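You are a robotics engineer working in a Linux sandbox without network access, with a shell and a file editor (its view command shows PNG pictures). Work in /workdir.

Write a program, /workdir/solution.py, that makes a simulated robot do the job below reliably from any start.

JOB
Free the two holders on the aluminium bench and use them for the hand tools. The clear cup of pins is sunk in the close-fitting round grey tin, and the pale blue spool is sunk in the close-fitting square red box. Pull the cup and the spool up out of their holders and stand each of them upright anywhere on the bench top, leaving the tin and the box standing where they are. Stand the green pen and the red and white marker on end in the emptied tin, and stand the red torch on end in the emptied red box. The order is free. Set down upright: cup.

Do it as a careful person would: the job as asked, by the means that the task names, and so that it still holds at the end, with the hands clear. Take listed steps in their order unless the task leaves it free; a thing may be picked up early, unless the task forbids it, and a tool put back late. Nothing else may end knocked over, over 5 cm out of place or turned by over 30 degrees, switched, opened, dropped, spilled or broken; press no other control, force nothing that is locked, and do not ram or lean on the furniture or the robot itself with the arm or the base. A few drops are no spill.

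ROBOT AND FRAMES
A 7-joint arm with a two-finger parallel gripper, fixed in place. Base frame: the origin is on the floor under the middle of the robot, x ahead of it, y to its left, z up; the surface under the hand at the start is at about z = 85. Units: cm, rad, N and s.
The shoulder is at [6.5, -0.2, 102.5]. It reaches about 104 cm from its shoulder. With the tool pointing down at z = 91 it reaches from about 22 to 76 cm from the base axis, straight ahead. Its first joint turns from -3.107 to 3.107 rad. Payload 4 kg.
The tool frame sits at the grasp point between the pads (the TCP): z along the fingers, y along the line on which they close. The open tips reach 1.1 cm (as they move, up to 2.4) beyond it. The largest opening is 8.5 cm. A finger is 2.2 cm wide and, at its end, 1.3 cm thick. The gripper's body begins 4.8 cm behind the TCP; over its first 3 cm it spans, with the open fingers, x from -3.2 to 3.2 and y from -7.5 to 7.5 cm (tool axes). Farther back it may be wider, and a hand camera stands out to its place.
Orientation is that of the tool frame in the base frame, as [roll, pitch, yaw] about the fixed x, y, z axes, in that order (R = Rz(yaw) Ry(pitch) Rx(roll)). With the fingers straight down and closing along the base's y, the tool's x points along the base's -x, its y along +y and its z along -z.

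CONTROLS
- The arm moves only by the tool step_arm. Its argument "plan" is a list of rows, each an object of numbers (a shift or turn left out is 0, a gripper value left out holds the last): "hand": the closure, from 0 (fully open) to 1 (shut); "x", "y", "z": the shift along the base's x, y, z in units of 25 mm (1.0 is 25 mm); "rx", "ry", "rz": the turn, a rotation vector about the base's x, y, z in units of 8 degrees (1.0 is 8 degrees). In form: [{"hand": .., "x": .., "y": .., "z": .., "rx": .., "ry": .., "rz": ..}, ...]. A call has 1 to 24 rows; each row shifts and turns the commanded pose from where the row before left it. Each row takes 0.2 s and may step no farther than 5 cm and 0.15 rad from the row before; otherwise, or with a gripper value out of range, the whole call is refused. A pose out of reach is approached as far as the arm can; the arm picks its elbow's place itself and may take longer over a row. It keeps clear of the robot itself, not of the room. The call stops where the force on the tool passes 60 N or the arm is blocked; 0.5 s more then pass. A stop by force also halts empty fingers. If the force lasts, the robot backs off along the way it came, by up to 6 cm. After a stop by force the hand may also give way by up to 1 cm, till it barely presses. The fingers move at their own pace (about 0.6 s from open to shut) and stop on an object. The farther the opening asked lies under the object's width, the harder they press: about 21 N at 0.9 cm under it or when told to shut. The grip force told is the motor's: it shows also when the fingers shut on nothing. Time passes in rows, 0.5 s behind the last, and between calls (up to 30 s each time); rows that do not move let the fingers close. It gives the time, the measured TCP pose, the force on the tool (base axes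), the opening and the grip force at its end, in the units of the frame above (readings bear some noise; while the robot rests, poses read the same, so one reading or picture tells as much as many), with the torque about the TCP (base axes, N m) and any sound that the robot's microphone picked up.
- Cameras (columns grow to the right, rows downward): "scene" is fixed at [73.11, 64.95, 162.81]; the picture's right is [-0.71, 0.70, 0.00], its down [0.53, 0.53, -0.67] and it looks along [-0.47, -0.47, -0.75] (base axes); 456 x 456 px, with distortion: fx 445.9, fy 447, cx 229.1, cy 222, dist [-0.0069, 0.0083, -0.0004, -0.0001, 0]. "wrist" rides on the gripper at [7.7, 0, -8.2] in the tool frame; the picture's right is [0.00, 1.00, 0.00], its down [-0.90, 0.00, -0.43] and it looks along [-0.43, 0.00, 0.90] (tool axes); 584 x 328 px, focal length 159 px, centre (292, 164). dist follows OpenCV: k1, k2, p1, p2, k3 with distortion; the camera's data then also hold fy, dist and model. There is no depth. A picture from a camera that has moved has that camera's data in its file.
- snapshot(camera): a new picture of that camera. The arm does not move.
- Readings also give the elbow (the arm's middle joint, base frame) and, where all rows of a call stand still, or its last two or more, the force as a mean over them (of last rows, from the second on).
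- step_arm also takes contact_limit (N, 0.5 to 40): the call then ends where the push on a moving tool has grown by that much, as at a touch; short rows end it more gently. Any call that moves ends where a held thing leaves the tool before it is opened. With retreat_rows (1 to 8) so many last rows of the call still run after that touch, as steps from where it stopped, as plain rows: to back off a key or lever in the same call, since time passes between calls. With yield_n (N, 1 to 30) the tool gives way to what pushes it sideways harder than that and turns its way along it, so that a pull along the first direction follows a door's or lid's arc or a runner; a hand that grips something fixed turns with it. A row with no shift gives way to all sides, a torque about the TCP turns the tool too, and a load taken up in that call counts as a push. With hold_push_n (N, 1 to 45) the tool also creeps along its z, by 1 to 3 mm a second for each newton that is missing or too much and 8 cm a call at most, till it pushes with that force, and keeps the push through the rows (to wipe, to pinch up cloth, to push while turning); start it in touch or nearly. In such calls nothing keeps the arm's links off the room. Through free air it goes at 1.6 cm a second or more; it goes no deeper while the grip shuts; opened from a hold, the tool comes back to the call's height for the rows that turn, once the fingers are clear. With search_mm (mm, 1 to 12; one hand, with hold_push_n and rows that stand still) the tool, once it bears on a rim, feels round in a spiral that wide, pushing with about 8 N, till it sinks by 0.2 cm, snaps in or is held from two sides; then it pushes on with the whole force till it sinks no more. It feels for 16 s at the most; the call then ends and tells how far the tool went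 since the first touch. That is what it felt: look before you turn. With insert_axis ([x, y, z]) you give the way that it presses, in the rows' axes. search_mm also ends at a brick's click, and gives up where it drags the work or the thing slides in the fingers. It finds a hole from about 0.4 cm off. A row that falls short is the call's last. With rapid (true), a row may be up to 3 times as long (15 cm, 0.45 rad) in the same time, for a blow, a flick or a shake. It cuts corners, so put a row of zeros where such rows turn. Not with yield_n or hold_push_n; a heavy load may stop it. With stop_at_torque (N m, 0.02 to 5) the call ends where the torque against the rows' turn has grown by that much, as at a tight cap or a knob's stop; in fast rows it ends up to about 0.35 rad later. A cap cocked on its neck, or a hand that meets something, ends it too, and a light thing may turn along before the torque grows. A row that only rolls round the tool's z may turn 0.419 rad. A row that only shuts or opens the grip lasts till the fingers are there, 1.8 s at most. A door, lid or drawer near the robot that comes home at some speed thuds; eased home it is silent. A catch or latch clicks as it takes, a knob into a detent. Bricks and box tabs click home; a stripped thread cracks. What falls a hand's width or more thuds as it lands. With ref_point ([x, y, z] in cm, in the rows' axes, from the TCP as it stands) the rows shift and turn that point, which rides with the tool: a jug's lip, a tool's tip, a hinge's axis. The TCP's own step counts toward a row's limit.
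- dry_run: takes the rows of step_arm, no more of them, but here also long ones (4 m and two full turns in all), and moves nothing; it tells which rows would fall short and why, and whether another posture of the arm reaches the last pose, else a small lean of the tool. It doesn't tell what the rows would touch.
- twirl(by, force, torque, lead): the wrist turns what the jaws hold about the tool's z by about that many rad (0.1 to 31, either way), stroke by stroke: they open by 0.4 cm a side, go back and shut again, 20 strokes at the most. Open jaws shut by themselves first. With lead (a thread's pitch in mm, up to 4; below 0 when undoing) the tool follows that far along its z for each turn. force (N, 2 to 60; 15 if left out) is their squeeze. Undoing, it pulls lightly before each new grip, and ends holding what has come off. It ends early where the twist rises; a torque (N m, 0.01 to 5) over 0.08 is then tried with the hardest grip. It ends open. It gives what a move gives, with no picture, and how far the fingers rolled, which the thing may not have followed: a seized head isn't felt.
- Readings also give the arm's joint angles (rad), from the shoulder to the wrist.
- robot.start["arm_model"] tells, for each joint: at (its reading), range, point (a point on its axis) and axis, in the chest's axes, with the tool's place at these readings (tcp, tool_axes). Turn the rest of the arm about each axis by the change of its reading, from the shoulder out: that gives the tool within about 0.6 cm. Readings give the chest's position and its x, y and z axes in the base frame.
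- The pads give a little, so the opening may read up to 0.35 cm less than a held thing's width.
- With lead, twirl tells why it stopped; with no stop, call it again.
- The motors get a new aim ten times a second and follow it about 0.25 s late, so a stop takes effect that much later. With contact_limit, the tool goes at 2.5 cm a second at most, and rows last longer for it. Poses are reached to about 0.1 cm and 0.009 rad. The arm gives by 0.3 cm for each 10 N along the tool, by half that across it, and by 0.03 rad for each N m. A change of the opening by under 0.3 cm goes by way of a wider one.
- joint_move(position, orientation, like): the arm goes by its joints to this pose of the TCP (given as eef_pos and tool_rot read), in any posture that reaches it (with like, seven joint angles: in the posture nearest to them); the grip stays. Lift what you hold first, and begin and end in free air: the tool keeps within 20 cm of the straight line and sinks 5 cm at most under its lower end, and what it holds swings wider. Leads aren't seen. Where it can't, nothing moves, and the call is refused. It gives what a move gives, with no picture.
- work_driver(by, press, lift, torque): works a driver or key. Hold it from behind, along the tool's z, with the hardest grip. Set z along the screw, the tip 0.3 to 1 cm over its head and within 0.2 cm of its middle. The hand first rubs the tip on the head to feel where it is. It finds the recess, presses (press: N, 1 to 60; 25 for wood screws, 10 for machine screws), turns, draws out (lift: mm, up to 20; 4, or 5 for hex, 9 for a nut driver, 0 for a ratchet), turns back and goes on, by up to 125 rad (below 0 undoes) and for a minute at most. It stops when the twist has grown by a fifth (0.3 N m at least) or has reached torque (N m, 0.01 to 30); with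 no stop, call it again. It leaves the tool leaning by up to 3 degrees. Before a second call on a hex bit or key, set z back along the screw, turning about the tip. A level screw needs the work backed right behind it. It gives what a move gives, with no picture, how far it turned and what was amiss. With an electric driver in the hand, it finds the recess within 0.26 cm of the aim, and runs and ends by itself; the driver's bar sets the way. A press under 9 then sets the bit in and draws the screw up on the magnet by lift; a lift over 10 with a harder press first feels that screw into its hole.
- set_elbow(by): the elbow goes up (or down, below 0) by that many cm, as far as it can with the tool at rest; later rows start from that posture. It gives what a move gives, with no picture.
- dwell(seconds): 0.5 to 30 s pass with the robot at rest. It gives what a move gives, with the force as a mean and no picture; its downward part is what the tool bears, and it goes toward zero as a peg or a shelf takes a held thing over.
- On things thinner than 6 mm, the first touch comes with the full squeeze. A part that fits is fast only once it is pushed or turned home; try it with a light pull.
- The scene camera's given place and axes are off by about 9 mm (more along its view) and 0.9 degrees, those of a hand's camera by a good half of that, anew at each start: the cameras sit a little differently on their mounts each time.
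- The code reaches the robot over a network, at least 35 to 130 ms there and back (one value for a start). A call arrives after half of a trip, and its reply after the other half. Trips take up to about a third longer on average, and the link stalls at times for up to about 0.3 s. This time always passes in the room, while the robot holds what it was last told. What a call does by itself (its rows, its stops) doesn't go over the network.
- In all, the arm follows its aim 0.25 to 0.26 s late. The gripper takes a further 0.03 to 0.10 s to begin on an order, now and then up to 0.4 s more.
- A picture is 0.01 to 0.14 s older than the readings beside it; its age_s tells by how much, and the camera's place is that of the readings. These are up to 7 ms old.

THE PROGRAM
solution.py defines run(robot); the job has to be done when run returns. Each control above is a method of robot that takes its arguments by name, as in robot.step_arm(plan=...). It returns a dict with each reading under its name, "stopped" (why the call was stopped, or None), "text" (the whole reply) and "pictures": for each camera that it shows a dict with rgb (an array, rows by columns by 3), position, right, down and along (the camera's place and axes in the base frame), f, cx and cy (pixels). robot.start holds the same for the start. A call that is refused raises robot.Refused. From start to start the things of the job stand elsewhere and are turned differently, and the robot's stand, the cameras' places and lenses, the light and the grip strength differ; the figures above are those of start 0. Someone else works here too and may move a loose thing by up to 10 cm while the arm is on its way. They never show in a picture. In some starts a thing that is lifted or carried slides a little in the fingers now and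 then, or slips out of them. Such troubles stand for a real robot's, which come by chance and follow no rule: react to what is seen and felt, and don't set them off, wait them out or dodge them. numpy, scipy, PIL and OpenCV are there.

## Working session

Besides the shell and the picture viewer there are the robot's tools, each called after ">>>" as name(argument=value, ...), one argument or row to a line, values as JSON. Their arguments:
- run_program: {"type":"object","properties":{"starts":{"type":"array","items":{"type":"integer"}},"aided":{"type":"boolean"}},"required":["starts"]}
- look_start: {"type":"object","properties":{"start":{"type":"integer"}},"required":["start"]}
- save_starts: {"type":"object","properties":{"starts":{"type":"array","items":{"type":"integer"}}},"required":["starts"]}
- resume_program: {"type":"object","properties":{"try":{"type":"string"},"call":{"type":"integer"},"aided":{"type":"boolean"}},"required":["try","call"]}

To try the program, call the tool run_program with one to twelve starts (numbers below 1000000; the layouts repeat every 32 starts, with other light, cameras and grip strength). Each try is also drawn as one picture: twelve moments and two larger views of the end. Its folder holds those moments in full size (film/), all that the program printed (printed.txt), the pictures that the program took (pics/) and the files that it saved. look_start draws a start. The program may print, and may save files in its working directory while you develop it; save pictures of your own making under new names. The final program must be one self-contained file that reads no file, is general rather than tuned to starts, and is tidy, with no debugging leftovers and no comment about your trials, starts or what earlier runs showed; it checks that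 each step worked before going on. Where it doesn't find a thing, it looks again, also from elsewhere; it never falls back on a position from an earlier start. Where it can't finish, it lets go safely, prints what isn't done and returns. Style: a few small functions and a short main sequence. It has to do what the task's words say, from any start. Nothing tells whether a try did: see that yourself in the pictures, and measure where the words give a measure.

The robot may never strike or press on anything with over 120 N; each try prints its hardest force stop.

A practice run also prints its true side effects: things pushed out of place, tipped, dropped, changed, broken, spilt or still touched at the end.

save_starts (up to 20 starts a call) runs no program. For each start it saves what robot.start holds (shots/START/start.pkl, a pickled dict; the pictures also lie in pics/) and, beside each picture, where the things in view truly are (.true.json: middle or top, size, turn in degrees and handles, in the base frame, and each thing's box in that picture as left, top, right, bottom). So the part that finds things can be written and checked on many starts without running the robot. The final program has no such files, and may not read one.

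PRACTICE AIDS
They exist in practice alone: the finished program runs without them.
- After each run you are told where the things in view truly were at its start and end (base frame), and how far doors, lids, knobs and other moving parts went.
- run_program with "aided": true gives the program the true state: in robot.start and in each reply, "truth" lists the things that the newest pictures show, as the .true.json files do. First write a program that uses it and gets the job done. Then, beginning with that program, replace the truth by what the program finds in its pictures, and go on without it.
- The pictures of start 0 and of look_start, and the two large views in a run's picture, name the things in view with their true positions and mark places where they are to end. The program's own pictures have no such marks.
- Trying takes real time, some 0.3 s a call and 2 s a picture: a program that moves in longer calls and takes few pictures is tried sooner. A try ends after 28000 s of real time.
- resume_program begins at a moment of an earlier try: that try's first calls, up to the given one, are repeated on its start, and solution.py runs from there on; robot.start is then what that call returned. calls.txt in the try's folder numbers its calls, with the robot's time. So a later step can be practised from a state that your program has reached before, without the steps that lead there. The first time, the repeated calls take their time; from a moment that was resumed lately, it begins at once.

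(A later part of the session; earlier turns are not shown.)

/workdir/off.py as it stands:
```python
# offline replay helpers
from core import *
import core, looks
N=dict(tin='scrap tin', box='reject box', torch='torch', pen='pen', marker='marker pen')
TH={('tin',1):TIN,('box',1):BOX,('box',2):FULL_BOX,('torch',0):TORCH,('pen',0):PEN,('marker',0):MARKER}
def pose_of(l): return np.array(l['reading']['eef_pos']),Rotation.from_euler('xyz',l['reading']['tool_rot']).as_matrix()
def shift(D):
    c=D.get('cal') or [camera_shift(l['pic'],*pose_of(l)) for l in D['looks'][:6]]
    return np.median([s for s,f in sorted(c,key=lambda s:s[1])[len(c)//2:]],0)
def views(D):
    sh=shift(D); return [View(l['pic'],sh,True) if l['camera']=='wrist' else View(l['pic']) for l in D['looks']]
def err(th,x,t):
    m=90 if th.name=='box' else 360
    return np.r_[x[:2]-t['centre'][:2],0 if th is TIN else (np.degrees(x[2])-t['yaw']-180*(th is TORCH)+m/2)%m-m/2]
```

>>> run_program(
  starts=[40,41,42,43,44,45,46,47,48,49,50,51],
)

```text
start 40: the program ran to its end; ended at 284 s after 145 calls; force stops 0; side effects: none; picture: runs/021_start40/film.png
truly, at the start (base frame, cm): pin cup middle [52.4, 38.3, 89.7], turned -45.0 degrees; aluminium bench top top [47.0, 44.0, 85.0], turned -45.0 degrees; sleeving spool middle [68.0, 32.6, 90.1], turned -45.0 degrees; marker pen middle [25.7, 37.0, 85.9], turned -138.0 degrees; scrap tin middle [52.4, 38.3, 88.5], turned -45.0 degrees; pen middle [16.5, 52.7, 85.5], turned -135.0 degrees; torch middle [61.9, 16.4, 87.2], turned 20.0 degrees; reject box middle [68.0, 32.6, 87.9], turned -45.0 degrees
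truly, at the end (base frame, cm): pin cup middle [39.9, 38.3, 89.3], turned -36.0 degrees; aluminium bench top top [47.0, 44.0, 85.0], turned -45.0 degrees; sleeving spool middle [57.2, 26.3, 89.7], turned -46.0 degrees; marker pen middle [51.5, 37.3, 92.1], turned 64.0 degrees; scrap tin middle [52.5, 38.5, 88.5], turned -44.0 degrees; pen middle [53.9, 41.2, 92.4], turned 57.0 degrees; torch middle [67.9, 32.1, 93.6], turned 99.0 degrees; reject box middle [68.0, 32.6, 87.9], turned -45.0 degrees; hopper lid middle [16.8, 75.2, 99.0], turned to -0.0 degrees (shut 0.0, open 112.0); backlight button middle [5.4, 73.8, 88.4], slid to -0.0 (shut 0.0, open 0.4); shake button middle [3.1, 76.1, 88.4], slid to -0.0 (shut 0.0, open 0.4); feed button middle [0.8, 78.4, 88.4], slid to -0.0 (shut 0.0, open 0.4)
truly, parts that move: hopper lid turns from 0 (shut) to 112 (open) degrees: -0 at the start, -0 to -0 on the way, -0 at the end; backlight button slides from 0 (shut) to 4 (open) mm: -0 at the start, -0 to -0 on the way, -0 at the end; shake button slides from 0 (shut) to 4 (open) mm: -0 at the start, -0 to -0 on the way, -0 at the end; feed button slides from 0 (shut) to 4 (open) mm: -0 at the start, -0 to -0 on the way, -0 at the end
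Done.

start 41: the program ran to its end; ended at 991 s after 443 calls; force stops 0; side effects: none; picture: runs/021_start41/film.png
truly, at the start (base frame, cm): pin cup middle [42.4, 35.4, 89.7], turned -45.0 degrees; aluminium bench top top [47.0, 44.0, 85.0], turned -45.0 degrees; sleeving spool middle [58.0, 29.7, 90.1], turned -45.0 degrees; marker pen middle [44.9, 60.6, 85.9], turned 120.0 degrees; scrap tin middle [42.4, 35.4, 88.5], turned -45.0 degrees; pen middle [25.7, 30.5, 85.5], turned 82.0 degrees; torch middle [62.7, -5.1, 87.2], turned 8.0 degrees; reject box middle [58.0, 29.7, 87.9], turned -45.0 degrees
truly, at the end (base frame, cm): pin cup middle [48.5, 13.1, 89.3], turned -73.0 degrees; aluminium bench top top [47.0, 44.0, 85.0], turned -45.0 degrees; sleeving spool middle [55.0, 41.4, 89.7], turned -47.0 degrees; marker pen middle [40.4, 55.9, 86.0], turned 169.0 degrees; scrap tin middle [42.2, 35.8, 88.5], turned -45.0 degrees; pen middle [40.8, 38.5, 92.4], turned 122.0 degrees; torch middle [58.0, 28.5, 93.6], turned 49.0 degrees; reject box middle [58.3, 29.3, 87.9], turned -44.0 degrees; pressed parts dish middle [72.5, 8.9, 85.4], turned -45.0 degrees
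truly, parts that move: hopper lid turns from 0 (shut) to 112 (open) degrees: -0 at the start, -0 to -0 on the way, -0 at the end; backlight button slides from 0 (shut) to 4 (open) mm: -0 at the start, -0 to -0 on the way, -0 at the end; shake button slides from 0 (shut) to 4 (open) mm: -0 at the start, -0 to -0 on the way, -0 at the end; feed button slides from 0 (shut) to 4 (open) mm: -0 at the start, -0 to -0 on the way, -0 at the end
spool: it slipped out of the fingers
marker: its top end is hard to get at, so it is laid elsewhere first
marker: it has shifted in the fingers, so it is laid down and taken anew
marker: it has shifted in the fingers, so it is laid down and taken anew
marker: it has shifted in the fingers, so it is laid down and taken anew
marker: it has shifted in the fingers, so it is laid down and taken anew
marker: it has shifted in the fingers, so it is laid down and taken anew
marker: it has shifted in the fingers, so it is laid down and taken anew
marker: it has shifted in the fingers, so it is laid down and taken anew
Not put in place: marker.

start 42: the program ran to its end; ended at 274 s after 141 calls; force stops 0; side effects: none; picture: runs/021_start42/film.png
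truly, at the start (base frame, cm): pin cup middle [38.2, 24.1, 89.7], turned -45.0 degrees; aluminium bench top top [47.0, 44.0, 85.0], turned -45.0 degrees; sleeving spool middle [53.7, 18.4, 90.1], turned -45.0 degrees; marker pen middle [32.9, 51.8, 85.9], turned -142.0 degrees; scrap tin middle [38.2, 24.1, 88.5], turned -45.0 degrees; pen middle [14.7, 34.1, 85.5], turned -56.0 degrees; torch middle [43.8, 5.0, 87.2], turned 90.0 degrees; reject box middle [53.7, 18.4, 87.9], turned -45.0 degrees
truly, at the end (base frame, cm): pin cup middle [26.2, 20.8, 89.3], turned -36.0 degrees; aluminium bench top top [47.0, 44.0, 85.0], turned -45.0 degrees; sleeving spool middle [63.9, 0.8, 89.7], turned -64.0 degrees; marker pen middle [38.7, 23.0, 92.1], turned 108.0 degrees; scrap tin middle [37.9, 24.6, 88.5], turned -45.0 degrees; pen middle [36.6, 27.3, 92.4], turned 123.0 degrees; torch middle [54.1, 18.1, 93.6], turned 113.0 degrees; reject box middle [53.8, 18.4, 87.9], turned -45.0 degrees; hopper lid middle [16.8, 75.2, 99.0], turned to -0.0 degrees (shut 0.0, open 112.0); backlight button middle [5.4, 73.8, 88.4], slid to -0.0 (shut 0.0, open 0.4); shake button middle [3.1, 76.1, 88.4], slid to -0.0 (shut 0.0, open 0.4)
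truly, parts that move: hopper lid turns from 0 (shut) to 112 (open) degrees: -0 at the start, -0 to -0 on the way, -0 at the end; backlight button slides from 0 (shut) to 4 (open) mm: -0 at the start, -0 to -0 on the way, -0 at the end; shake button slides from 0 (shut) to 4 (open) mm: -0 at the start, -0 to -0 on the way, -0 at the end
Done.

start 43: the program ran to its end; ended at 279 s after 145 calls; force stops 0; side effects: none; picture: runs/021_start43/film.png
truly, at the start (base frame, cm): pin cup middle [40.2, 30.5, 89.7], turned -45.0 degrees; aluminium bench top top [43.5, 40.5, 85.0], turned -45.0 degrees; sleeving spool middle [55.8, 24.8, 90.1], turned -45.0 degrees; marker pen middle [36.7, 56.9, 85.9], turned 1.0 degrees; scrap tin middle [40.2, 30.5, 88.5], turned -45.0 degrees; pen middle [24.6, 18.0, 85.5], turned 40.0 degrees; torch middle [43.4, -0.7, 87.2], turned -141.0 degrees; reject box middle [55.8, 24.8, 87.9], turned -45.0 degrees
truly, at the end (base frame, cm): pin cup middle [22.9, 40.5, 89.3], turned -20.0 degrees; aluminium bench top top [43.5, 40.5, 85.0], turned -45.0 degrees; sleeving spool middle [62.1, 14.0, 89.7], turned -58.0 degrees; marker pen middle [40.4, 29.5, 92.1], turned 110.0 degrees; scrap tin middle [39.9, 31.0, 88.5], turned -45.0 degrees; pen middle [38.5, 33.6, 92.4], turned 119.0 degrees; torch middle [55.5, 25.1, 93.6], turned -36.0 degrees; reject box middle [55.8, 24.8, 87.9], turned -45.0 degrees; hopper lid middle [13.3, 71.7, 99.0], turned to -0.0 degrees (shut 0.0, open 112.0); backlight button middle [1.9, 70.2, 88.4], slid to -0.0 (shut 0.0, open 0.4); shake button middle [-0.5, 72.5, 88.4], slid to -0.0 (shut 0.0, open 0.4); feed button middle [-2.8, 74.9, 88.4], slid to -0.0 (shut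 0.0, open 0.4)
truly, parts that move: shake button slides from 0 (shut) to 4 (open) mm: -0 at the start, -0 to -0 on the way, -0 at the end; hopper lid turns from 0 (shut) to 112 (open) degrees: -0 at the start, -0 to -0 on the way, -0 at the end; backlight button slides from 0 (shut) to 4 (open) mm: -0 at the start, -0 to -0 on the way, -0 at the end; feed button slides from 0 (shut) to 4 (open) mm: -0 at the start, -0 to -0 on the way, -0 at the end
Done.

start 44: the program ran to its end; ended at 417 s after 209 calls; force stops 0; side effects: none; picture: runs/021_start44/film.png
truly, at the start (base frame, cm): pin cup middle [59.0, 25.9, 89.7], turned -45.0 degrees; aluminium bench top top [54.1, 44.0, 85.0], turned -45.0 degrees; sleeving spool middle [74.5, 20.3, 90.1], turned -45.0 degrees; marker pen middle [32.3, 42.9, 85.9], turned 61.0 degrees; scrap tin middle [59.0, 25.9, 88.5], turned -45.0 degrees; pen middle [42.1, 20.9, 85.5], turned -67.0 degrees; torch middle [71.9, -4.0, 87.2], turned 141.0 degrees; reject box middle [74.5, 20.3, 87.9], turned -45.0 degrees
truly, at the end (base frame, cm): pin cup middle [46.9, 29.1, 89.3], turned -33.0 degrees; aluminium bench top top [54.1, 44.0, 85.0], turned -45.0 degrees; sleeving spool middle [74.6, 34.6, 89.7], turned -34.0 degrees; marker pen middle [59.1, 25.0, 92.1], turned 92.0 degrees; scrap tin middle [59.4, 26.2, 88.5], turned -48.0 degrees; pen middle [62.1, 27.6, 92.4], turned 28.0 degrees; torch middle [74.7, 20.4, 93.6], turned 41.0 degrees; reject box middle [74.5, 20.3, 87.9], turned -45.0 degrees; hopper lid middle [23.9, 75.2, 99.0], turned to -0.0 degrees (shut 0.0, open 112.0); shake button middle [10.2, 76.1, 88.4], slid to -0.0 (shut 0.0, open 0.4)
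truly, parts that move: hopper lid turns from 0 (shut) to 112 (open) degrees: -0 at the start, -0 to -0 on the way, -0 at the end; backlight button slides from 0 (shut) to 4 (open) mm: -0 at the start, -0 to -0 on the way, -0 at the end; shake button slides from 0 (shut) to 4 (open) mm: -0 at the start, -0 to -0 on the way, -0 at the end
torch: its top end is hard to get at, so it is laid elsewhere first
marker: it slipped out of the fingers
Done.

start 45: the program ran to its end; ended at 513 s after 248 calls; force stops 0; side effects: none; picture: runs/021_start45/film.png
truly, at the start (base frame, cm): pin cup middle [51.6, 26.2, 89.7], turned -45.0 degrees; aluminium bench top top [47.0, 44.0, 85.0], turned -45.0 degrees; sleeving spool middle [67.2, 20.5, 90.1], turned -45.0 degrees; marker pen middle [38.0, 59.6, 85.9], turned 75.0 degrees; scrap tin middle [51.6, 26.2, 88.5], turned -45.0 degrees; pen middle [30.5, 19.7, 85.5], turned -39.0 degrees; torch middle [61.7, -11.7, 87.2], turned 150.0 degrees; reject box middle [67.2, 20.5, 87.9], turned -45.0 degrees; pressed parts dish middle [72.5, 8.8, 85.4], turned -45.0 degrees
truly, at the end (base frame, cm): pin cup middle [56.8, 6.9, 89.3], turned -67.0 degrees; aluminium bench top top [47.0, 44.0, 85.0], turned -45.0 degrees; sleeving spool middle [64.0, 32.6, 89.7], turned -33.0 degrees; marker pen middle [51.5, 25.3, 92.1], turned 77.0 degrees; scrap tin middle [51.5, 26.5, 88.5], turned -46.0 degrees; pen middle [50.8, 29.5, 92.4], turned 104.0 degrees; torch middle [67.4, 20.6, 93.6], turned 28.0 degrees; reject box middle [67.2, 20.5, 87.9], turned -45.0 degrees; hopper lid middle [16.8, 75.2, 99.0], turned to -0.0 degrees (shut 0.0, open 112.0); backlight button middle [5.4, 73.8, 88.4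], slid to -0.0 (shut 0.0, open 0.4); shake button middle [3.1, 76.1, 88.4], slid to -0.0 (shut 0.0, open 0.4); feed button middle [0.8, 78.4, 88.4], slid to -0.0 (shut 0.0, open 0.4)
truly, parts that move: hopper lid turns from 0 (shut) to 112 (open) degrees: -0 at the start, -0 to -0 on the way, -0 at the end; backlight button slides from 0 (shut) to 4 (open) mm: -0 at the start, -0 to -0 on the way, -0 at the end; shake button slides from 0 (shut) to 4 (open) mm: -0 at the start, -0 to -0 on the way, -0 at the end; feed button slides from 0 (shut) to 4 (open) mm: -0 at the start, -0 to -0 on the way, -0 at the end
pen: it slipped out of the fingers
pen: it has shifted in the fingers, so it is laid down and taken anew
marker: its top end is hard to get at, so it is laid elsewhere first
Done.

start 46: the program ran to its end; ended at 277 s after 144 calls; force stops 0; side effects: none; picture: runs/021_start46/film.png
truly, at the start (base frame, cm): pin cup middle [39.3, 25.2, 89.7], turned -45.0 degrees; aluminium bench top top [43.5, 40.5, 85.0], turned -45.0 degrees; sleeving spool middle [54.9, 19.5, 90.1], turned -45.0 degrees; marker pen middle [26.7, 19.7, 85.9], turned 19.0 degrees; scrap tin middle [39.3, 25.2, 88.5], turned -45.0 degrees; pen middle [16.9, 34.4, 85.5], turned 10.0 degrees; torch middle [56.4, 0.5, 87.2], turned 126.0 degrees; reject box middle [54.9, 19.5, 87.9], turned -45.0 degrees
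truly, at the end (base frame, cm): pin cup middle [27.9, 45.2, 89.3], turned -18.0 degrees; aluminium bench top top [43.5, 40.5, 85.0], turned -45.0 degrees; sleeving spool middle [54.8, 39.4, 89.7], turned -27.0 degrees; marker pen middle [39.6, 24.1, 92.1], turned 110.0 degrees; scrap tin middle [39.0, 25.7, 88.5], turned -44.0 degrees; pen middle [37.6, 28.4, 92.4], turned 118.0 degrees; torch middle [54.7, 20.1, 93.6], turned 114.0 degrees; reject box middle [54.9, 19.5, 87.9], turned -45.0 degrees; hopper lid middle [13.3, 71.7, 99.0], turned to -0.0 degrees (shut 0.0, open 112.0); backlight button middle [1.9, 70.2, 88.4], slid to -0.0 (shut 0.0, open 0.4); shake button middle [-0.5, 72.5, 88.4], slid to -0.0 (shut 0.0, open 0.4); feed button middle [-2.8, 74.9, 88.4], slid to -0.0 (shut 0.0, open 0.4)
truly, parts that move: hopper lid turns from 0 (shut) to 112 (open) degrees: -0 at the start, -0 to -0 on the way, -0 at the end; shake button slides from 0 (shut) to 4 (open) mm: -0 at the start, -0 to -0 on the way, -0 at the end; backlight button slides from 0 (shut) to 4 (open) mm: -0 at the start, -0 to -0 on the way, -0 at the end; feed button slides from 0 (shut) to 4 (open) mm: -0 at the start, -0 to -0 on the way, -0 at the end
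Done.

start 47: the program ran to its end; ended at 276 s after 148 calls; force stops 0; side effects: none; picture: runs/021_start47/film.png
truly, at the start (base frame, cm): pin cup middle [40.4, 30.3, 89.7], turned -45.0 degrees; aluminium bench top top [47.0, 36.9, 85.0], turned -45.0 degrees; sleeving spool middle [55.9, 24.7, 90.1], turned -45.0 degrees; marker pen middle [32.9, 50.6, 85.9], turned -74.0 degrees; scrap tin middle [40.4, 30.3, 88.5], turned -45.0 degrees; pen middle [4.9, 45.3, 85.5], turned -112.0 degrees; torch middle [53.8, 12.1, 87.2], turned 119.0 degrees; reject box middle [55.9, 24.7, 87.9], turned -45.0 degrees; pressed parts dish middle [72.5, 1.8, 85.4], turned -45.0 degrees
truly, at the end (base frame, cm): pin cup middle [18.2, 36.2, 89.3], turned -11.0 degrees; aluminium bench top top [47.0, 36.9, 85.0], turned -45.0 degrees; sleeving spool middle [55.8, 41.6, 89.7], turned -32.0 degrees; marker pen middle [40.7, 29.6, 92.1], turned 122.0 degrees; scrap tin middle [40.0, 30.8, 88.5], turned -46.0 degrees; pen middle [38.6, 33.5, 92.4], turned 116.0 degrees; torch middle [56.2, 24.5, 93.6], turned 114.0 degrees; reject box middle [55.9, 24.7, 87.9], turned -45.0 degrees; hopper lid middle [16.8, 68.2, 99.0], turned to -0.0 degrees (shut 0.0, open 112.0); backlight button middle [5.4, 66.7, 88.4], slid to -0.0 (shut 0.0, open 0.4); shake button middle [3.1, 69.0, 88.4], slid to -0.0 (shut 0.0, open 0.4); feed button middle [0.8, 71.3, 88.4], slid to -0.0 (shut 0.0, open 0.4)
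truly, parts that move: hopper lid turns from 0 (shut) to 112 (open) degrees: -0 at the start, -0 to -0 on the way, -0 at the end; shake button slides from 0 (shut) to 4 (open) mm: -0 at the start, -0 to -0 on the way, -0 at the end; feed button slides from 0 (shut) to 4 (open) mm: -0 at the start, -0 to -0 on the way, -0 at the end; backlight button slides from 0 (shut) to 4 (open) mm: -0 at the start, -0 to -0 on the way, -0 at the end
Done.

start 48: the program ran to its end; ended at 445 s after 217 calls; force stops 0; side effects: none; picture: runs/021_start48/film.png
truly, at the start (base frame, cm): pin cup middle [46.7, 24.0, 89.7], turned -45.0 degrees; aluminium bench top top [43.5, 40.5, 85.0], turned -45.0 degrees; sleeving spool middle [62.3, 18.3, 90.1], turned -45.0 degrees; marker pen middle [55.7, 38.5, 85.9], turned 69.0 degrees; scrap tin middle [46.7, 24.0, 88.5], turned -45.0 degrees; pen middle [31.0, 39.4, 85.5], turned -147.0 degrees; torch middle [59.5, -1.2, 87.2], turned -25.0 degrees; reject box middle [62.3, 18.3, 87.9], turned -45.0 degrees
truly, at the end (base frame, cm): pin cup middle [35.8, 30.2, 89.3], turned -30.0 degrees; aluminium bench top top [43.5, 40.5, 85.0], turned -45.0 degrees; sleeving spool middle [62.2, 30.9, 89.7], turned -34.0 degrees; marker pen middle [46.9, 24.8, 92.1], turned -68.0 degrees; scrap tin middle [47.1, 23.4, 88.5], turned -45.0 degrees; pen middle [48.2, 20.6, 92.5], turned -60.0 degrees; torch middle [62.0, 18.1, 93.6], turned 40.0 degrees; reject box middle [62.3, 18.3, 87.9], turned -45.0 degrees; pressed parts dish middle [68.9, 5.3, 85.4], turned -45.0 degrees
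truly, parts that move: hopper lid turns from 0 (shut) to 112 (open) degrees: -0 at the start, -0 to -0 on the way, -0 at the end; shake button slides from 0 (shut) to 4 (open) mm: -0 at the start, -0 to -0 on the way, -0 at the end
torch: it has shifted in the fingers, so it is laid down and taken anew
marker: its top end is hard to get at, so it is laid elsewhere first
Done.

start 49: the program ran to its end; ended at 343 s after 178 calls; force stops 0; side effects: none; picture: runs/021_start49/film.png
truly, at the start (base frame, cm): pin cup middle [41.7, 34.7, 89.7], turned -45.0 degrees; aluminium bench top top [39.9, 44.0, 85.0], turned -45.0 degrees; sleeving spool middle [57.3, 29.0, 90.1], turned -45.0 degrees; marker pen middle [9.9, 54.0, 85.9], turned -99.0 degrees; scrap tin middle [41.7, 34.7, 88.5], turned -45.0 degrees; pen middle [34.9, 48.5, 85.5], turned -43.0 degrees; torch middle [43.4, -5.5, 87.2], turned -39.0 degrees; reject box middle [57.3, 29.0, 87.9], turned -45.0 degrees; hopper lid middle [9.7, 75.2, 99.0], turned to -0.0 degrees (shut 0.0, open 112.0)
truly, at the end (base frame, cm): pin cup middle [18.8, 34.7, 89.3], turned -19.0 degrees; aluminium bench top top [39.9, 44.0, 85.0], turned -45.0 degrees; sleeving spool middle [57.5, 41.6, 89.7], turned -38.0 degrees; marker pen middle [42.2, 33.7, 92.1], turned 121.0 degrees; scrap tin middle [41.6, 35.0, 88.5], turned -43.0 degrees; pen middle [40.2, 37.6, 92.4], turned 122.0 degrees; torch middle [57.3, 29.0, 93.6], turned 96.0 degrees; reject box middle [57.3, 29.0, 87.9], turned -45.0 degrees; hopper lid middle [9.7, 75.2, 99.0], turned to -0.0 degrees (shut 0.0, open 112.0)
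truly, parts that move: hopper lid turns from 0 (shut) to 112 (open) degrees: -0 at the start, -0 to -0 on the way, -0 at the end; backlight button slides from 0 (shut) to 4 (open) mm: -0 at the start, -0 to -0 on the way, -0 at the end
torch: it slipped out of the fingers
Done.

start 50: the program ran to its end; ended at 840 s after 389 calls; force stops 2, the hardest at 71 N; side effects: none; picture: runs/021_start50/film.png
truly, at the start (base frame, cm): pin cup middle [49.5, 35.4, 89.7], turned -45.0 degrees; aluminium bench top top [47.0, 44.0, 85.0], turned -45.0 degrees; sleeving spool middle [65.0, 29.7, 90.1], turned -45.0 degrees; marker pen middle [32.4, 71.1, 85.9], turned 68.0 degrees; scrap tin middle [49.5, 35.4, 88.5], turned -45.0 degrees; pen middle [28.6, 33.4, 85.5], turned -79.0 degrees; torch middle [43.8, 14.2, 87.2], turned 130.0 degrees; reject box middle [65.0, 29.7, 87.9], turned -45.0 degrees; hopper lid middle [16.8, 75.2, 99.0], turned to -0.0 degrees (shut 0.0, open 112.0)
truly, at the end (base frame, cm): pin cup middle [37.1, 35.3, 89.3], turned -35.0 degrees; aluminium bench top top [47.0, 44.0, 85.0], turned -45.0 degrees; sleeving spool middle [58.2, 11.9, 89.7], turned -49.0 degrees; marker pen middle [32.4, 55.4, 85.9], turned 68.0 degrees; scrap tin middle [49.2, 35.8, 88.5], turned -45.0 degrees; pen middle [48.0, 38.5, 92.4], turned 117.0 degrees; torch middle [64.8, 29.7, 93.6], turned -36.0 degrees; reject box middle [65.1, 29.7, 87.9], turned -45.0 degrees; pressed parts dish middle [72.5, 8.9, 85.4], turned -45.0 degrees
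truly, parts that move: hopper lid turns from 0 (shut) to 112 (open) degrees: -0 at the start, -0 to -0 on the way, -0 at the end; backlight button slides from 0 (shut) to 4 (open) mm: -0 at the start, -0 to -0 on the way, -0 at the end; feed button slides from 0 (shut) to 4 (open) mm: -0 at the start, -0 to -0 on the way, -0 at the end; start enable button slides from 0 (shut) to 4 (open) mm: -0 at the start, -0 to -0 on the way, -0 at the end; fault reset button slides from 0 (shut) to 4 (open) mm: -0 at the start, -0 to -0 on the way, -0 at the end; shake button slides from 0 (shut) to 4 (open) mm: -0 at the start, -0 to -0 on the way, -0 at the end
pen: the arm fell short
marker: its top end is hard to get at, so it is laid elsewhere first
marker: its top end is hard to get at, so it is laid elsewhere first
marker: its top end is hard to get at, so it is laid elsewhere first
marker: its top end is hard to get at, so it is laid elsewhere first
marker: its top end is hard to get at, so it is laid elsewhere first
marker: its top end is hard to get at, so it is laid elsewhere first
marker: its top end is hard to get at, so it is laid elsewhere first
marker: its top end is hard to get at, so it is laid elsewhere first
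Not put in place: marker.

start 51: the program ran to its end; ended at 954 s after 442 calls; force stops 0; side effects: red box was pushed out of place; picture: runs/021_start51/film.png
truly, at the start (base frame, cm): pin cup middle [42.0, 34.9, 89.7], turned -45.0 degrees; aluminium bench top top [39.9, 44.0, 85.0], turned -45.0 degrees; sleeving spool middle [57.5, 29.3, 90.1], turned -45.0 degrees; marker pen middle [29.8, 45.9, 85.9], turned -76.0 degrees; scrap tin middle [42.0, 34.9, 88.5], turned -45.0 degrees; pen middle [11.6, 31.4, 85.5], turned -43.0 degrees; torch middle [52.0, 4.3, 87.2], turned 86.0 degrees; reject box middle [57.5, 29.3, 87.9], turned -45.0 degrees; pressed parts dish middle [65.4, 8.9, 85.4], turned -45.0 degrees
truly, at the end (base frame, cm): pin cup middle [36.0, 12.8, 89.3], turned -66.0 degrees; aluminium bench top top [39.9, 44.0, 85.0], turned -45.0 degrees; sleeving spool middle [53.7, 42.7, 90.1], turned -33.0 degrees; marker pen middle [42.9, 34.0, 92.1], turned 73.0 degrees; scrap tin middle [41.8, 35.4, 88.5], turned -44.0 degrees; pen middle [40.6, 38.2, 92.4], turned 120.0 degrees; torch middle [50.2, 3.3, 87.2], turned 88.0 degrees; reject box middle [53.6, 42.7, 87.9], turned -44.0 degrees; hopper lid middle [9.7, 75.2, 99.0], turned to -0.0 degrees (shut 0.0, open 112.0)
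truly, parts that move: hopper lid turns from 0 (shut) to 112 (open) degrees: -0 at the start, -0 to -0 on the way, -0 at the end; backlight button slides from 0 (shut) to 4 (open) mm: -0 at the start, -0 to -0 on the way, -0 at the end; shake button slides from 0 (shut) to 4 (open) mm: -0 at the start, -0 to -0 on the way, -0 at the end; feed button slides from 0 (shut) to 4 (open) mm: -0 at the start, -0 to -0 on the way, -0 at the end
torch: it has shifted in the fingers, so it is laid down and taken anew
torch: it did not reach the bottom of the box
torch: it has shifted in the fingers, so it is laid down and taken anew
torch: it has shifted in the fingers, so it is laid down and taken anew
torch: it has shifted in the fingers, so it is laid down and taken anew
torch: it has shifted in the fingers, so it is laid down and taken anew
torch: it has shifted in the fingers, so it is laid down and taken anew
torch: it slipped out of the fingers
Not put in place: torch.
```

```bash
cd /workdir && python summ.py 21; echo; grep -n "" runs/021_start51/log.txt | sed -n 42,72p | cut -c1-175
```

```text
40: cu0- sp10u to30u pe10d c4 weak-marker0.50 weak-marker0.49 ma20d [Done.] cpu67 
41: cu0- sp0- [spool: slip] sp0- to30d pe30d c4 ma15u [marker: aux] weak-marker0.54 weak-marker0.54 ma30d c14 [marker: shift] ma30d c15 [marker: shift] weak-marker0.46 ma30d c17 [marker: shift] weak-marker0.48 ma30d c16 [marker: shift] weak-marker0.46 ma30d c13 [marker: shift] weak-marker0.45 ma30d c13 [marker: shift] weak-marker0.47 ma30d c13 [marker: shift] [Not put in place: marker.] cpu258 
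42: cu0- sp0- to30d pe10u ma20u [Done.] cpu67 
43: cu0- sp0- to30d pe0- ma0- [Done.] cpu60 
44: cu0- low1.02 sp20u to15d [torch: aux] to10d pe20d ma20d [marker: slip] ma20d [Done.] cpu118 
45: cu0- sp0- to10d pe30u [pen: slip] pe10u c9 [pen: shift] pe10d ma0- [marker: aux] ma10u [Done.] cpu137 
46: cu0- weak-tin0.52 sp0- to30u pe10d ma0- [Done.] cpu67 
47: cu0- sp0- to30u pe10d c5 ma20u [Done.] cpu61 
48: cu0- sp0- to30d c9 [torch: shift] to30d pe30d c3 low0.63 ma15u [marker: aux] ma10d [Done.] cpu111 
49: cu0- sp0- low1.88 to20d [torch: slip] to30d c5 weak-pen0.50 pe10u ma20u [Done.] cpu90 
50: cu0- sp10u to30d pe20d [pen: the arm fell short] pe10d ma15u [marker: aux] ma0- [marker: aux] ma0- [marker: aux] ma0- [marker: aux] ma0- [marker: aux] ma0- [marker: aux] ma0- [marker: aux] ma0- [marker: aux] [Not put in place: marker.] cpu263 
51: cu0- weak-tin0.50 sp0- low2.56 to30d c9 [torch: shift] to20d c7 ins9.3 [torch: it did not reach the bottom of the bo] to20d c22 [torch: shift] to20d c39 [torch: shift] low1.15 pe0- ma20u to20d c10 [torch: shift] to30d c28 [torch: shift] to30d c28 [torch: shift] to30d [torch: slip] [Not put in place: torch.] cpu252 

42:     join 0 t76 [48.7, 21.2, 107.6] w 8.53 F [0.0, -1.0, 1.0] q [0.5, 0.4, 0.0, 1.3, 0.0, 1.5, 0.1]  LIKE 0.03
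43:     join 0 t79 [53.8, 25.5, 107.3] w 8.53 F [0.0, 0.0, -0.0] q [0.5, 0.6, 0.0, 1.0, 0.0, 1.6, 1.0]  LIKE 0.03
44:     join 0 t82 [58.0, 29.4, 106.0] w 8.53 F [-0.0, 0.0, 0.0] q [0.5, 0.7, -0.1, 0.7, 0.0, 1.7, 1.8]  LIKE 0.05
45:     grip 0.00 t83 [58.0, 29.4, 106.0] w 8.53 F [0.0, 1.0, -1.0] q [0.5, 0.7, -0.1, 0.7, 0.0, 1.7, 1.8]  
46:  FIND box look 8 n 1 [57.5, 29.6, 0.8] fit 0.64  
47:     grip 0.00 t84 [58.0, 29.4, 106.0] w 8.53 F [-1.0, 0.0, 0.0] q [0.5, 0.7, -0.1, 0.7, 0.0, 1.7, 1.8]  
48:     step 2 t88 [57.5, 29.5, 98.5] w 8.53 F [-0.0, 1.0, 0.0] q [0.5, 0.7, -0.0, 1.0, 0.0, 1.4, 1.8]  
49:  FIND box look 9 n 1 [57.6, 29.4, 0.8] fit 0.59  
50:     step 1 t89 [57.5, 29.5, 97.0] w 8.53 F [-0.0, 0.0, 1.0] q [0.5, 0.7, -0.0, 1.0, 0.0, 1.4, 1.8]  
51:     step 11 t92 [57.6, 29.6, 94.0] w 8.53 F [0.0, -1.0, -1.0] q [0.5, 0.8, -0.0, 1.1, 0.0, 1.3, 1.8]  
52:     grip 1.00 t94 [57.6, 29.6, 94.0] w 6.75 F [-0.0, 0.0, -0.0] q [0.5, 0.8, -0.0, 1.1, 0.0, 1.3, 1.8]  
53:  HELD spool 6.75 tilt 0 cam -
54:     step 19 t98 [53.8, 43.5, 96.1] w 6.83 F [-0.0, -2.0, 7.0] q [0.7, 0.9, -0.1, 0.7, 0.1, 1.5, 1.8]  
55:     step 24 t100 [53.8, 43.6, 96.1] w 6.83 F [0.0, -1.0, 1.0] q [0.7, 0.9, -0.1, 0.7, 0.1, 1.5, 1.8] stopped in row 3: the force on the tool changed by as much a 
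56:  LOWER 2.56 True
57:     grip 0.00 t100 [53.7, 43.6, 96.1] w 8.47 F [0.0, -0.0, 0.0] q [0.7, 0.9, -0.1, 0.7, 0.1, 1.5, 1.8]  
58:     step 4 t102 [53.8, 43.6, 101.0] w 8.47 F [-1.0, -0.0, -0.0] q [0.7, 0.9, -0.1, 0.5, 0.1, 1.7, 1.8]  
59:     step 2 t103 [51.6, 41.6, 107.0] w 8.47 F [0.0, -1.0, -0.0] q [0.7, 0.8, -0.1, 0.5, 0.1, 1.8, 1.8]  
60:  FIND box look 10 n 1 [55.3, 27.2, -0.0] fit 0.00  NONE
61:  FIND spool look 10 n 1 [53.6, 42.8, -0.1] fit 1.00  
62:     join 0 t108 [55.6, 31.0, 104.8] w 8.47 F [0.0, 0.0, -0.0] q [0.5, 0.7, -0.1, 0.8, -0.1, 1.7, 1.1]  LIKE 0.02
63:     join 0 t111 [56.6, 20.5, 102.8] w 8.47 F [-0.0, -1.0, 0.0] q [0.2, 0.6, -0.0, 1.0, -0.2, 1.5, 0.3]  LIKE 0.01
64:     join 0 t114 [55.2, 10.9, 101.2] w 8.47 F [0.0, -0.0, -1.0] q [-0.0, 0.6, -0.0, 1.3, -0.4, 1.4, -0.4]  LIKE 0.03
65:     join 0 t116 [52.1, 2.5, 99.7] w 8.47 F [-1.0, 0.0, 1.0] q [-0.3, 0.5, 0.0, 1.6, -0.5, 1.3, -1.1]  LIKE 0.03
66:     grip 0.00 t117 [52.1, 2.5, 99.7] w 8.47 F [1.0, 1.0, 0.0] q [-0.3, 0.5, 0.0, 1.6, -0.5, 1.3, -1.1]  
67:  FIND torch look 11 n 1 [51.9, 4.3, 4.7] fit 0.88  
68:     grip 0.36 t120 [52.1, 2.5, 99.7] w 5.48 F [0.0, 1.0, -1.0] q [-0.3, 0.5, 0.0, 1.6, -0.5, 1.3, -1.1]  
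69:     step 2 t123 [51.8, 2.3, 92.2] w 5.48 F [1.0, -0.0, 0.0] q [-0.3, 0.6, -0.0, 1.7, -0.6, 1.1, -1.0]  
70:  FIND torch look 12 n 1 [52.0, 4.5, 4.7] fit 0.92  
71:     step 1 t125 [51.8, 2.2, 90.7] w 5.48 F [-0.0, 0.0, 2.0] q [-0.3, 0.6, -0.0, 1.7, -0.6, 1.1, -1.0]  
72:     step 11 t128 [51.9, 2.3, 87.5] w 5.48 F [-0.0, -0.0, -0.0] q [-0.3, 0.6, -0.0, 1.7, -0.6, 1.0, -1.0]  
```

View /workdir/runs/021_start51/film.png

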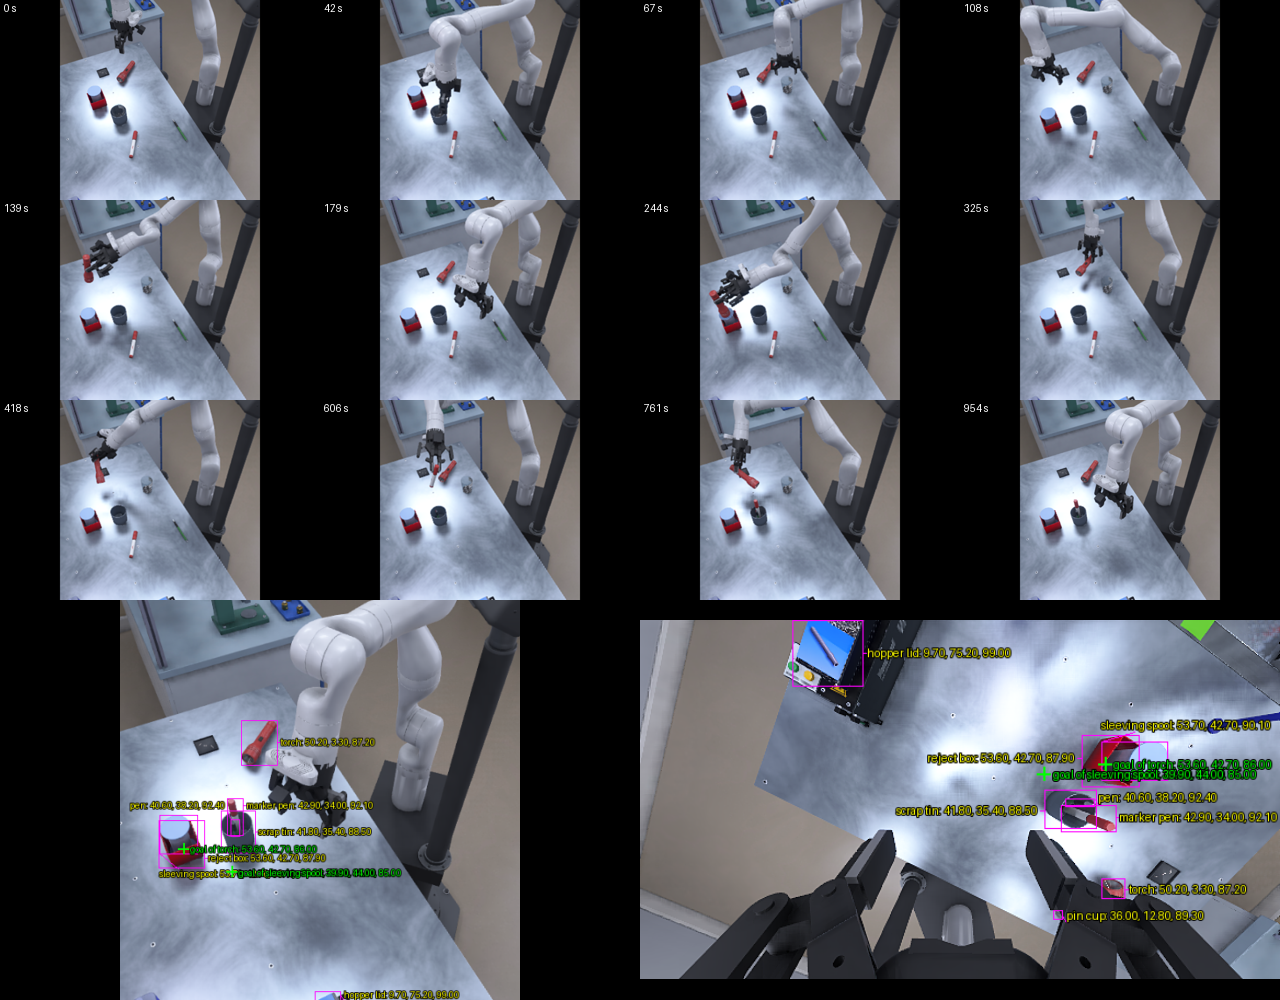

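```bash
cd /workdir && grep -n "" runs/021_start51/calls.txt | sed -n 44,56p | cut -c1-150; echo; awk '/HELD pen/{c++} c==1' runs/021_start50/log.txt | head -24 | cut -c1-230; echo; awk '/HELD marker/{c++} c==2' runs/021_start50/log.txt | head -40 | cut -c1-150; cat held.py
```

```text
44:44 100.5 s step_arm
45:45 101.9 s step_arm
46:46 102.9 s step_arm
47:47 103.0 s snapshot
48:48 107.8 s joint_move
49:49 110.7 s joint_move
50:50 113.6 s joint_move
51:51 116.5 s joint_move
52:52 117.3 s step_arm
53:53 117.4 s snapshot
54:54 119.5 s step_arm
55:55 123.1 s step_arm
56:56 123.2 s snapshot

  HELD pen 0.91 tilt 20 cam dn
     step 6 t154 [29.5, 28.7, 92.6] w 0.91 F [-0.0, -1.0, -1.0] q [0.6, 0.2, -0.1, 2.1, -0.5, 0.7, -1.6]  
     join 0 t155 [30.5, 29.4, 99.1] w 0.91 F [-0.0, -1.0, -1.0] q [0.6, 0.0, -0.1, 2.1, -0.5, 0.7, -1.7]  LIKE 0.01
     join 0 t158 [38.2, 32.7, 102.4] w 0.91 F [-0.0, -0.0, -0.0] q [0.6, 0.0, -0.1, 2.1, -0.5, 0.4, -1.0]  LIKE 0.23
  REFUSED joint_move it found no way there; nothing moved [1.0, 0.0, 0.3, 2.2, -0.6, 0.0, -0.3]
     step 6 t160 [44.7, 34.4, 108.2] w 0.91 F [-1.0, 1.0, -1.0] q [0.6, 0.0, -0.2, 2.1, -0.2, 0.0, -0.7]  
  REFUSED joint_move it found no way there; nothing moved [1.2, 0.0, 0.4, 2.2, -0.6, -0.3, 0.4]
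     step 6 t162 [43.0, 38.9, 109.0] w 0.91 F [12.0, 16.0, 2.0] q [0.4, 0.1, -0.4, 2.1, -0.4, 0.0, -0.5] stopped in row 1: the force on the tool passed its limit at  
  PRINT pen: the arm fell short
     dwel 0 t165 [39.7, 40.5, 108.6] w 0.89 F [-34.0, 43.0, 0.0] q [0.6, 0.0, -0.3, 2.1, -0.2, 0.1, -0.6]  
     step 1 t166 [44.5, 34.8, 108.7] w 0.78 F [31.0, -37.0, -3.0] q [0.4, 0.0, -0.3, 2.1, -0.3, 0.0, -0.5]  
     join 0 t167 [40.0, 38.4, 110.7] w 0.87 F [3.0, -19.0, -2.0] q [0.6, -0.0, -0.2, 2.1, -0.1, 0.0, -0.7] the force on the tool passed its limit at 71 N (the readings LIKE 0.20
     join 0 t171 [33.8, 38.4, 104.2] w 0.87 F [-0.0, 0.0, -1.0] q [0.7, 0.0, -0.2, 2.1, -0.3, 0.4, -1.4]  LIKE 0.10
     join 0 t174 [24.8, 37.5, 98.2] w 0.87 F [0.0, 0.0, -0.0] q [0.9, 0.2, -0.1, 2.0, -0.4, 0.7, -2.1]  LIKE 0.05
     join 0 t175 [24.6, 37.3, 95.8] w 0.87 F [-0.0, 0.0, -0.0] q [0.9, 0.2, -0.1, 2.0, -0.4, 0.7, -2.1]  LIKE 0.05
     step 13 t178 [24.6, 37.3, 90.8] w 0.87 F [-0.0, 0.0, -0.0] q [0.9, 0.3, -0.0, 2.1, -0.5, 0.6, -1.9]  
     step 24 t182 [24.6, 37.3, 87.8] w 0.87 F [-1.0, -0.0, 1.0] q [0.9, 0.4, -0.1, 2.1, -0.5, 0.5, -1.9] stopped in row 17: the force on the tool changed by as much  
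  LOWER 0.03 True
     grip 0.58 t183 [24.6, 37.3, 87.8] w 3.53 F [-0.0, -1.0, -1.0] q [0.9, 0.4, -0.1, 2.1, -0.5, 0.5, -1.9]  
     step 4 t185 [24.9, 35.6, 92.5] w 3.48 F [-0.0, -0.0, 0.0] q [0.9, 0.2, -0.0, 2.1, -0.4, 0.6, -1.9]  
     step 2 t186 [25.0, 35.6, 98.5] w 3.48 F [0.0, 0.0, -0.0] q [0.9, 0.1, -0.0, 2.0, -0.4, 0.8, -2.0]  
     grip 0.00 t187 [25.0, 35.6, 98.4] w 8.51 F [-0.0, 0.0, -0.0] q [0.9, 0.1, -0.0, 2.0, -0.4, 0.8, -2.0]  
     join 0 t190 [26.1, 38.5, 102.6] w 8.51 F [-0.0, -0.0, 0.0] q [0.9, 0.2, -0.1, 1.8, -0.2, 1.0, -1.4]  LIKE 0.05
     join 0 t193 [27.2, 41.0, 107.0] w 8.51 F [0.0, 0.0, -0.0] q [1.0, 0.2, -0.0, 1.6, -0.1, 1.1, -0.7]  LIKE 0.04

  HELD marker 1.68 tilt 0 cam -
     step 6 t383 [30.7, 51.0, 92.7] w 1.68 F [-0.0, -0.0, 0.0] q [1.1, 0.7, -0.0, 1.2, 0.0, 1.2, 0.1]  
  PRINT marker: its top end is hard to get at, so it is laid elsewhere first
     dwel 0 t386 [30.7, 51.0, 92.7] w 1.68 F [0.0, -0.0, -1.0] q [1.1, 0.7, -0.0, 1.2, 0.0, 1.2, 0.1]  
     step 3 t387 [30.7, 51.0, 102.5] w 1.68 F [0.0, 0.0, -0.0] q [1.1, 0.6, -0.0, 1.0, 0.0, 1.5, 0.1]  
     join 0 t388 [30.6, 51.2, 95.6] w 1.68 F [-0.0, 1.0, -1.0] q [1.1, 0.7, -0.0, 1.2, 0.0, 1.3, 0.1]  LIKE 0.04
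     step 13 t391 [30.7, 51.2, 90.6] w 1.68 F [-0.0, -1.0, -1.0] q [1.1, 0.7, -0.0, 1.2, 0.0, 1.2, 0.1]  
     step 24 t395 [30.7, 51.2, 87.6] w 1.68 F [-0.0, 1.0, -0.0] q [1.1, 0.8, -0.0, 1.3, 0.0, 1.1, 0.1] stopped in row 17: the force on the tool change
  LOWER 0.01 True
     grip 0.50 t396 [30.7, 51.2, 87.6] w 4.23 F [0.0, 0.0, 1.0] q [1.1, 0.8, -0.0, 1.3, 0.0, 1.1, 0.1]  
     step 4 t398 [30.6, 51.1, 92.6] w 4.23 F [-0.0, 0.0, -0.0] q [1.1, 0.7, -0.0, 1.2, 0.0, 1.2, 0.1]  
     step 2 t400 [30.6, 51.1, 98.6] w 4.23 F [1.0, 2.0, 0.0] q [1.1, 0.7, -0.0, 1.1, 0.0, 1.4, 0.1]  
     grip 0.00 t402 [30.5, 51.1, 98.7] w 8.49 F [0.0, 0.0, 1.0] q [1.1, 0.7, -0.0, 1.1, 0.0, 1.4, 0.1]  
     join 0 t404 [28.4, 42.7, 112.0] w 8.49 F [-0.0, -0.0, -0.0] q [1.1, 0.2, -0.0, 1.4, 0.0, 1.3, 0.0]  LIKE 0.04
     join 0 t406 [28.1, 22.2, 112.0] w 8.49 F [0.0, 1.0, 0.0] q [0.8, -0.2, 0.0, 1.8, -0.0, 1.3, 0.0]  LIKE 0.02
     join 0 t408 [52.2, 24.9, 112.0] w 8.49 F [1.0, 1.0, 0.0] q [0.5, 0.3, -0.0, 1.3, -0.0, 1.3, 0.0]  LIKE 0.00
     join 0 t411 [36.8, 6.1, 112.0] w 8.49 F [0.0, 1.0, 1.0] q [0.2, -0.2, 0.0, 1.8, 0.0, 1.3, 0.0]  LIKE 0.02
     join 0 t413 [54.3, -4.8, 111.9] w 8.49 F [-0.0, -1.0, -0.0] q [-0.1, 0.2, 0.1, 1.4, -0.0, 1.3, 0.0]  LIKE 0.05
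  FIND box look 44 n 5 [65.1, 30.0, 0.8] fit 0.87  
  FIND tin look 44 n 5 [49.2, 36.0, -0.0] fit 0.98  
  STAND torch look 44 [-0.1, -0.7, -0.2, -1.2] fit 0.74
  FIND torch look 44 n 5 [67.6, 45.9, 4.6] fit 0.37  NONE
  STAND pen look 44 [-1.6, 2.9, -0.9, 1.8] fit 0.98
  FIND pen look 44 n 5 [49.3, 45.5, 1.4] fit 0.60  NONE
  STAND marker look 44 [2.5, -0.2, 1.6, 0.3] fit 0.11
  FIND marker look 44 n 5 [32.2, 55.3, 1.2] fit 0.96  
     join 0 t440 [52.3, 26.2, 108.0] w 8.49 F [1.0, 0.0, -2.0] q [0.5, 0.4, -0.0, 1.2, 0.0, 1.3, 0.0]  LIKE 0.04
     join 0 t443 [30.7, 51.4, 101.2] w 8.49 F [0.0, -0.0, -0.0] q [1.1, 0.6, -0.1, 1.1, 0.0, 1.4, 0.1]  LIKE 0.05
     join 0 t444 [30.7, 51.3, 99.6] w 8.49 F [0.0, -0.0, -0.0] q [1.1, 0.7, -0.0, 1.1, 0.0, 1.4, 0.1]  LIKE 0.02
     grip 0.00 t444 [30.7, 51.3, 99.5] w 8.49 F [1.0, 0.0, 0.0] q [1.1, 0.7, -0.0, 1.1, 0.0, 1.4, 0.1]  
  FIND marker look 45 n 1 [32.2, 55.1, 1.2] fit 0.79  
     grip 0.50 t446 [30.7, 51.3, 99.5] w 4.29 F [0.0, -0.0, -0.0] q [1.1, 0.7, -0.0, 1.1, 0.0, 1.4, 0.1]  
     step 2 t450 [30.8, 51.3, 91.9] w 4.29 F [1.0, 0.0, -0.0] q [1.1, 0.7, -0.0, 1.2, 0.0, 1.2, 0.1]  
  FIND marker look 46 n 1 [32.3, 55.1, 1.2] fit 0.89  
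     step 1 t452 [30.8, 51.0, 90.6] w 4.29 F [-0.0, 0.0, 0.0] q [1.1, 0.7, -0.0, 1.3, 0.0, 1.2, 0.1]  
     step 11 t455 [30.6, 51.0, 87.6] w 4.29 F [0.0, -0.0, 1.0] q [1.1, 0.8, -0.0, 1.3, 0.0, 1.1, 0.1]  
     grip 1.00 t456 [30.6, 51.0, 87.6] w 1.66 F [0.0, -0.0, -0.0] q [1.1, 0.8, -0.0, 1.3, 0.0, 1.1, 0.1]  
from off import *
import sys
ims=[]
for d in sys.argv[1:]:
    D=looks.load(d); V=views(D)
    for h in D['held']:
        l=D['looks'][h['look']]; v=V[h['look']]; p,R=pose_of(l); im=l['pic']['rgb'].copy()
        sp=p+np.linspace(*h['balls'][[0,-1],:3],100)@R.T; ray=(sp-v.position)@v.axes.T; uv=v.centre+v.focal*ray[:,:2]/ray[:,2:]
        for b,c in enumerate(h['colours']):
            if np.isfinite(c): cv2.line(im,(345,int(b)),(351,int(b)),(int(255*c),int(255*c),255-int(255*c)),1)
        for a,b in uv[[0,-1]]: cv2.circle(im,(int(a),int(b)),2,(0,255,255),-1)
        im=im[:,232:352].copy(); cv2.putText(im,'%s %d a%d'%(d[-2:],h['look'],h['alpha']),(2,12),0,0.4,(255,255,0),1); ims.append(im)
looks.sheet(ims,min(14,len(ims)))
```

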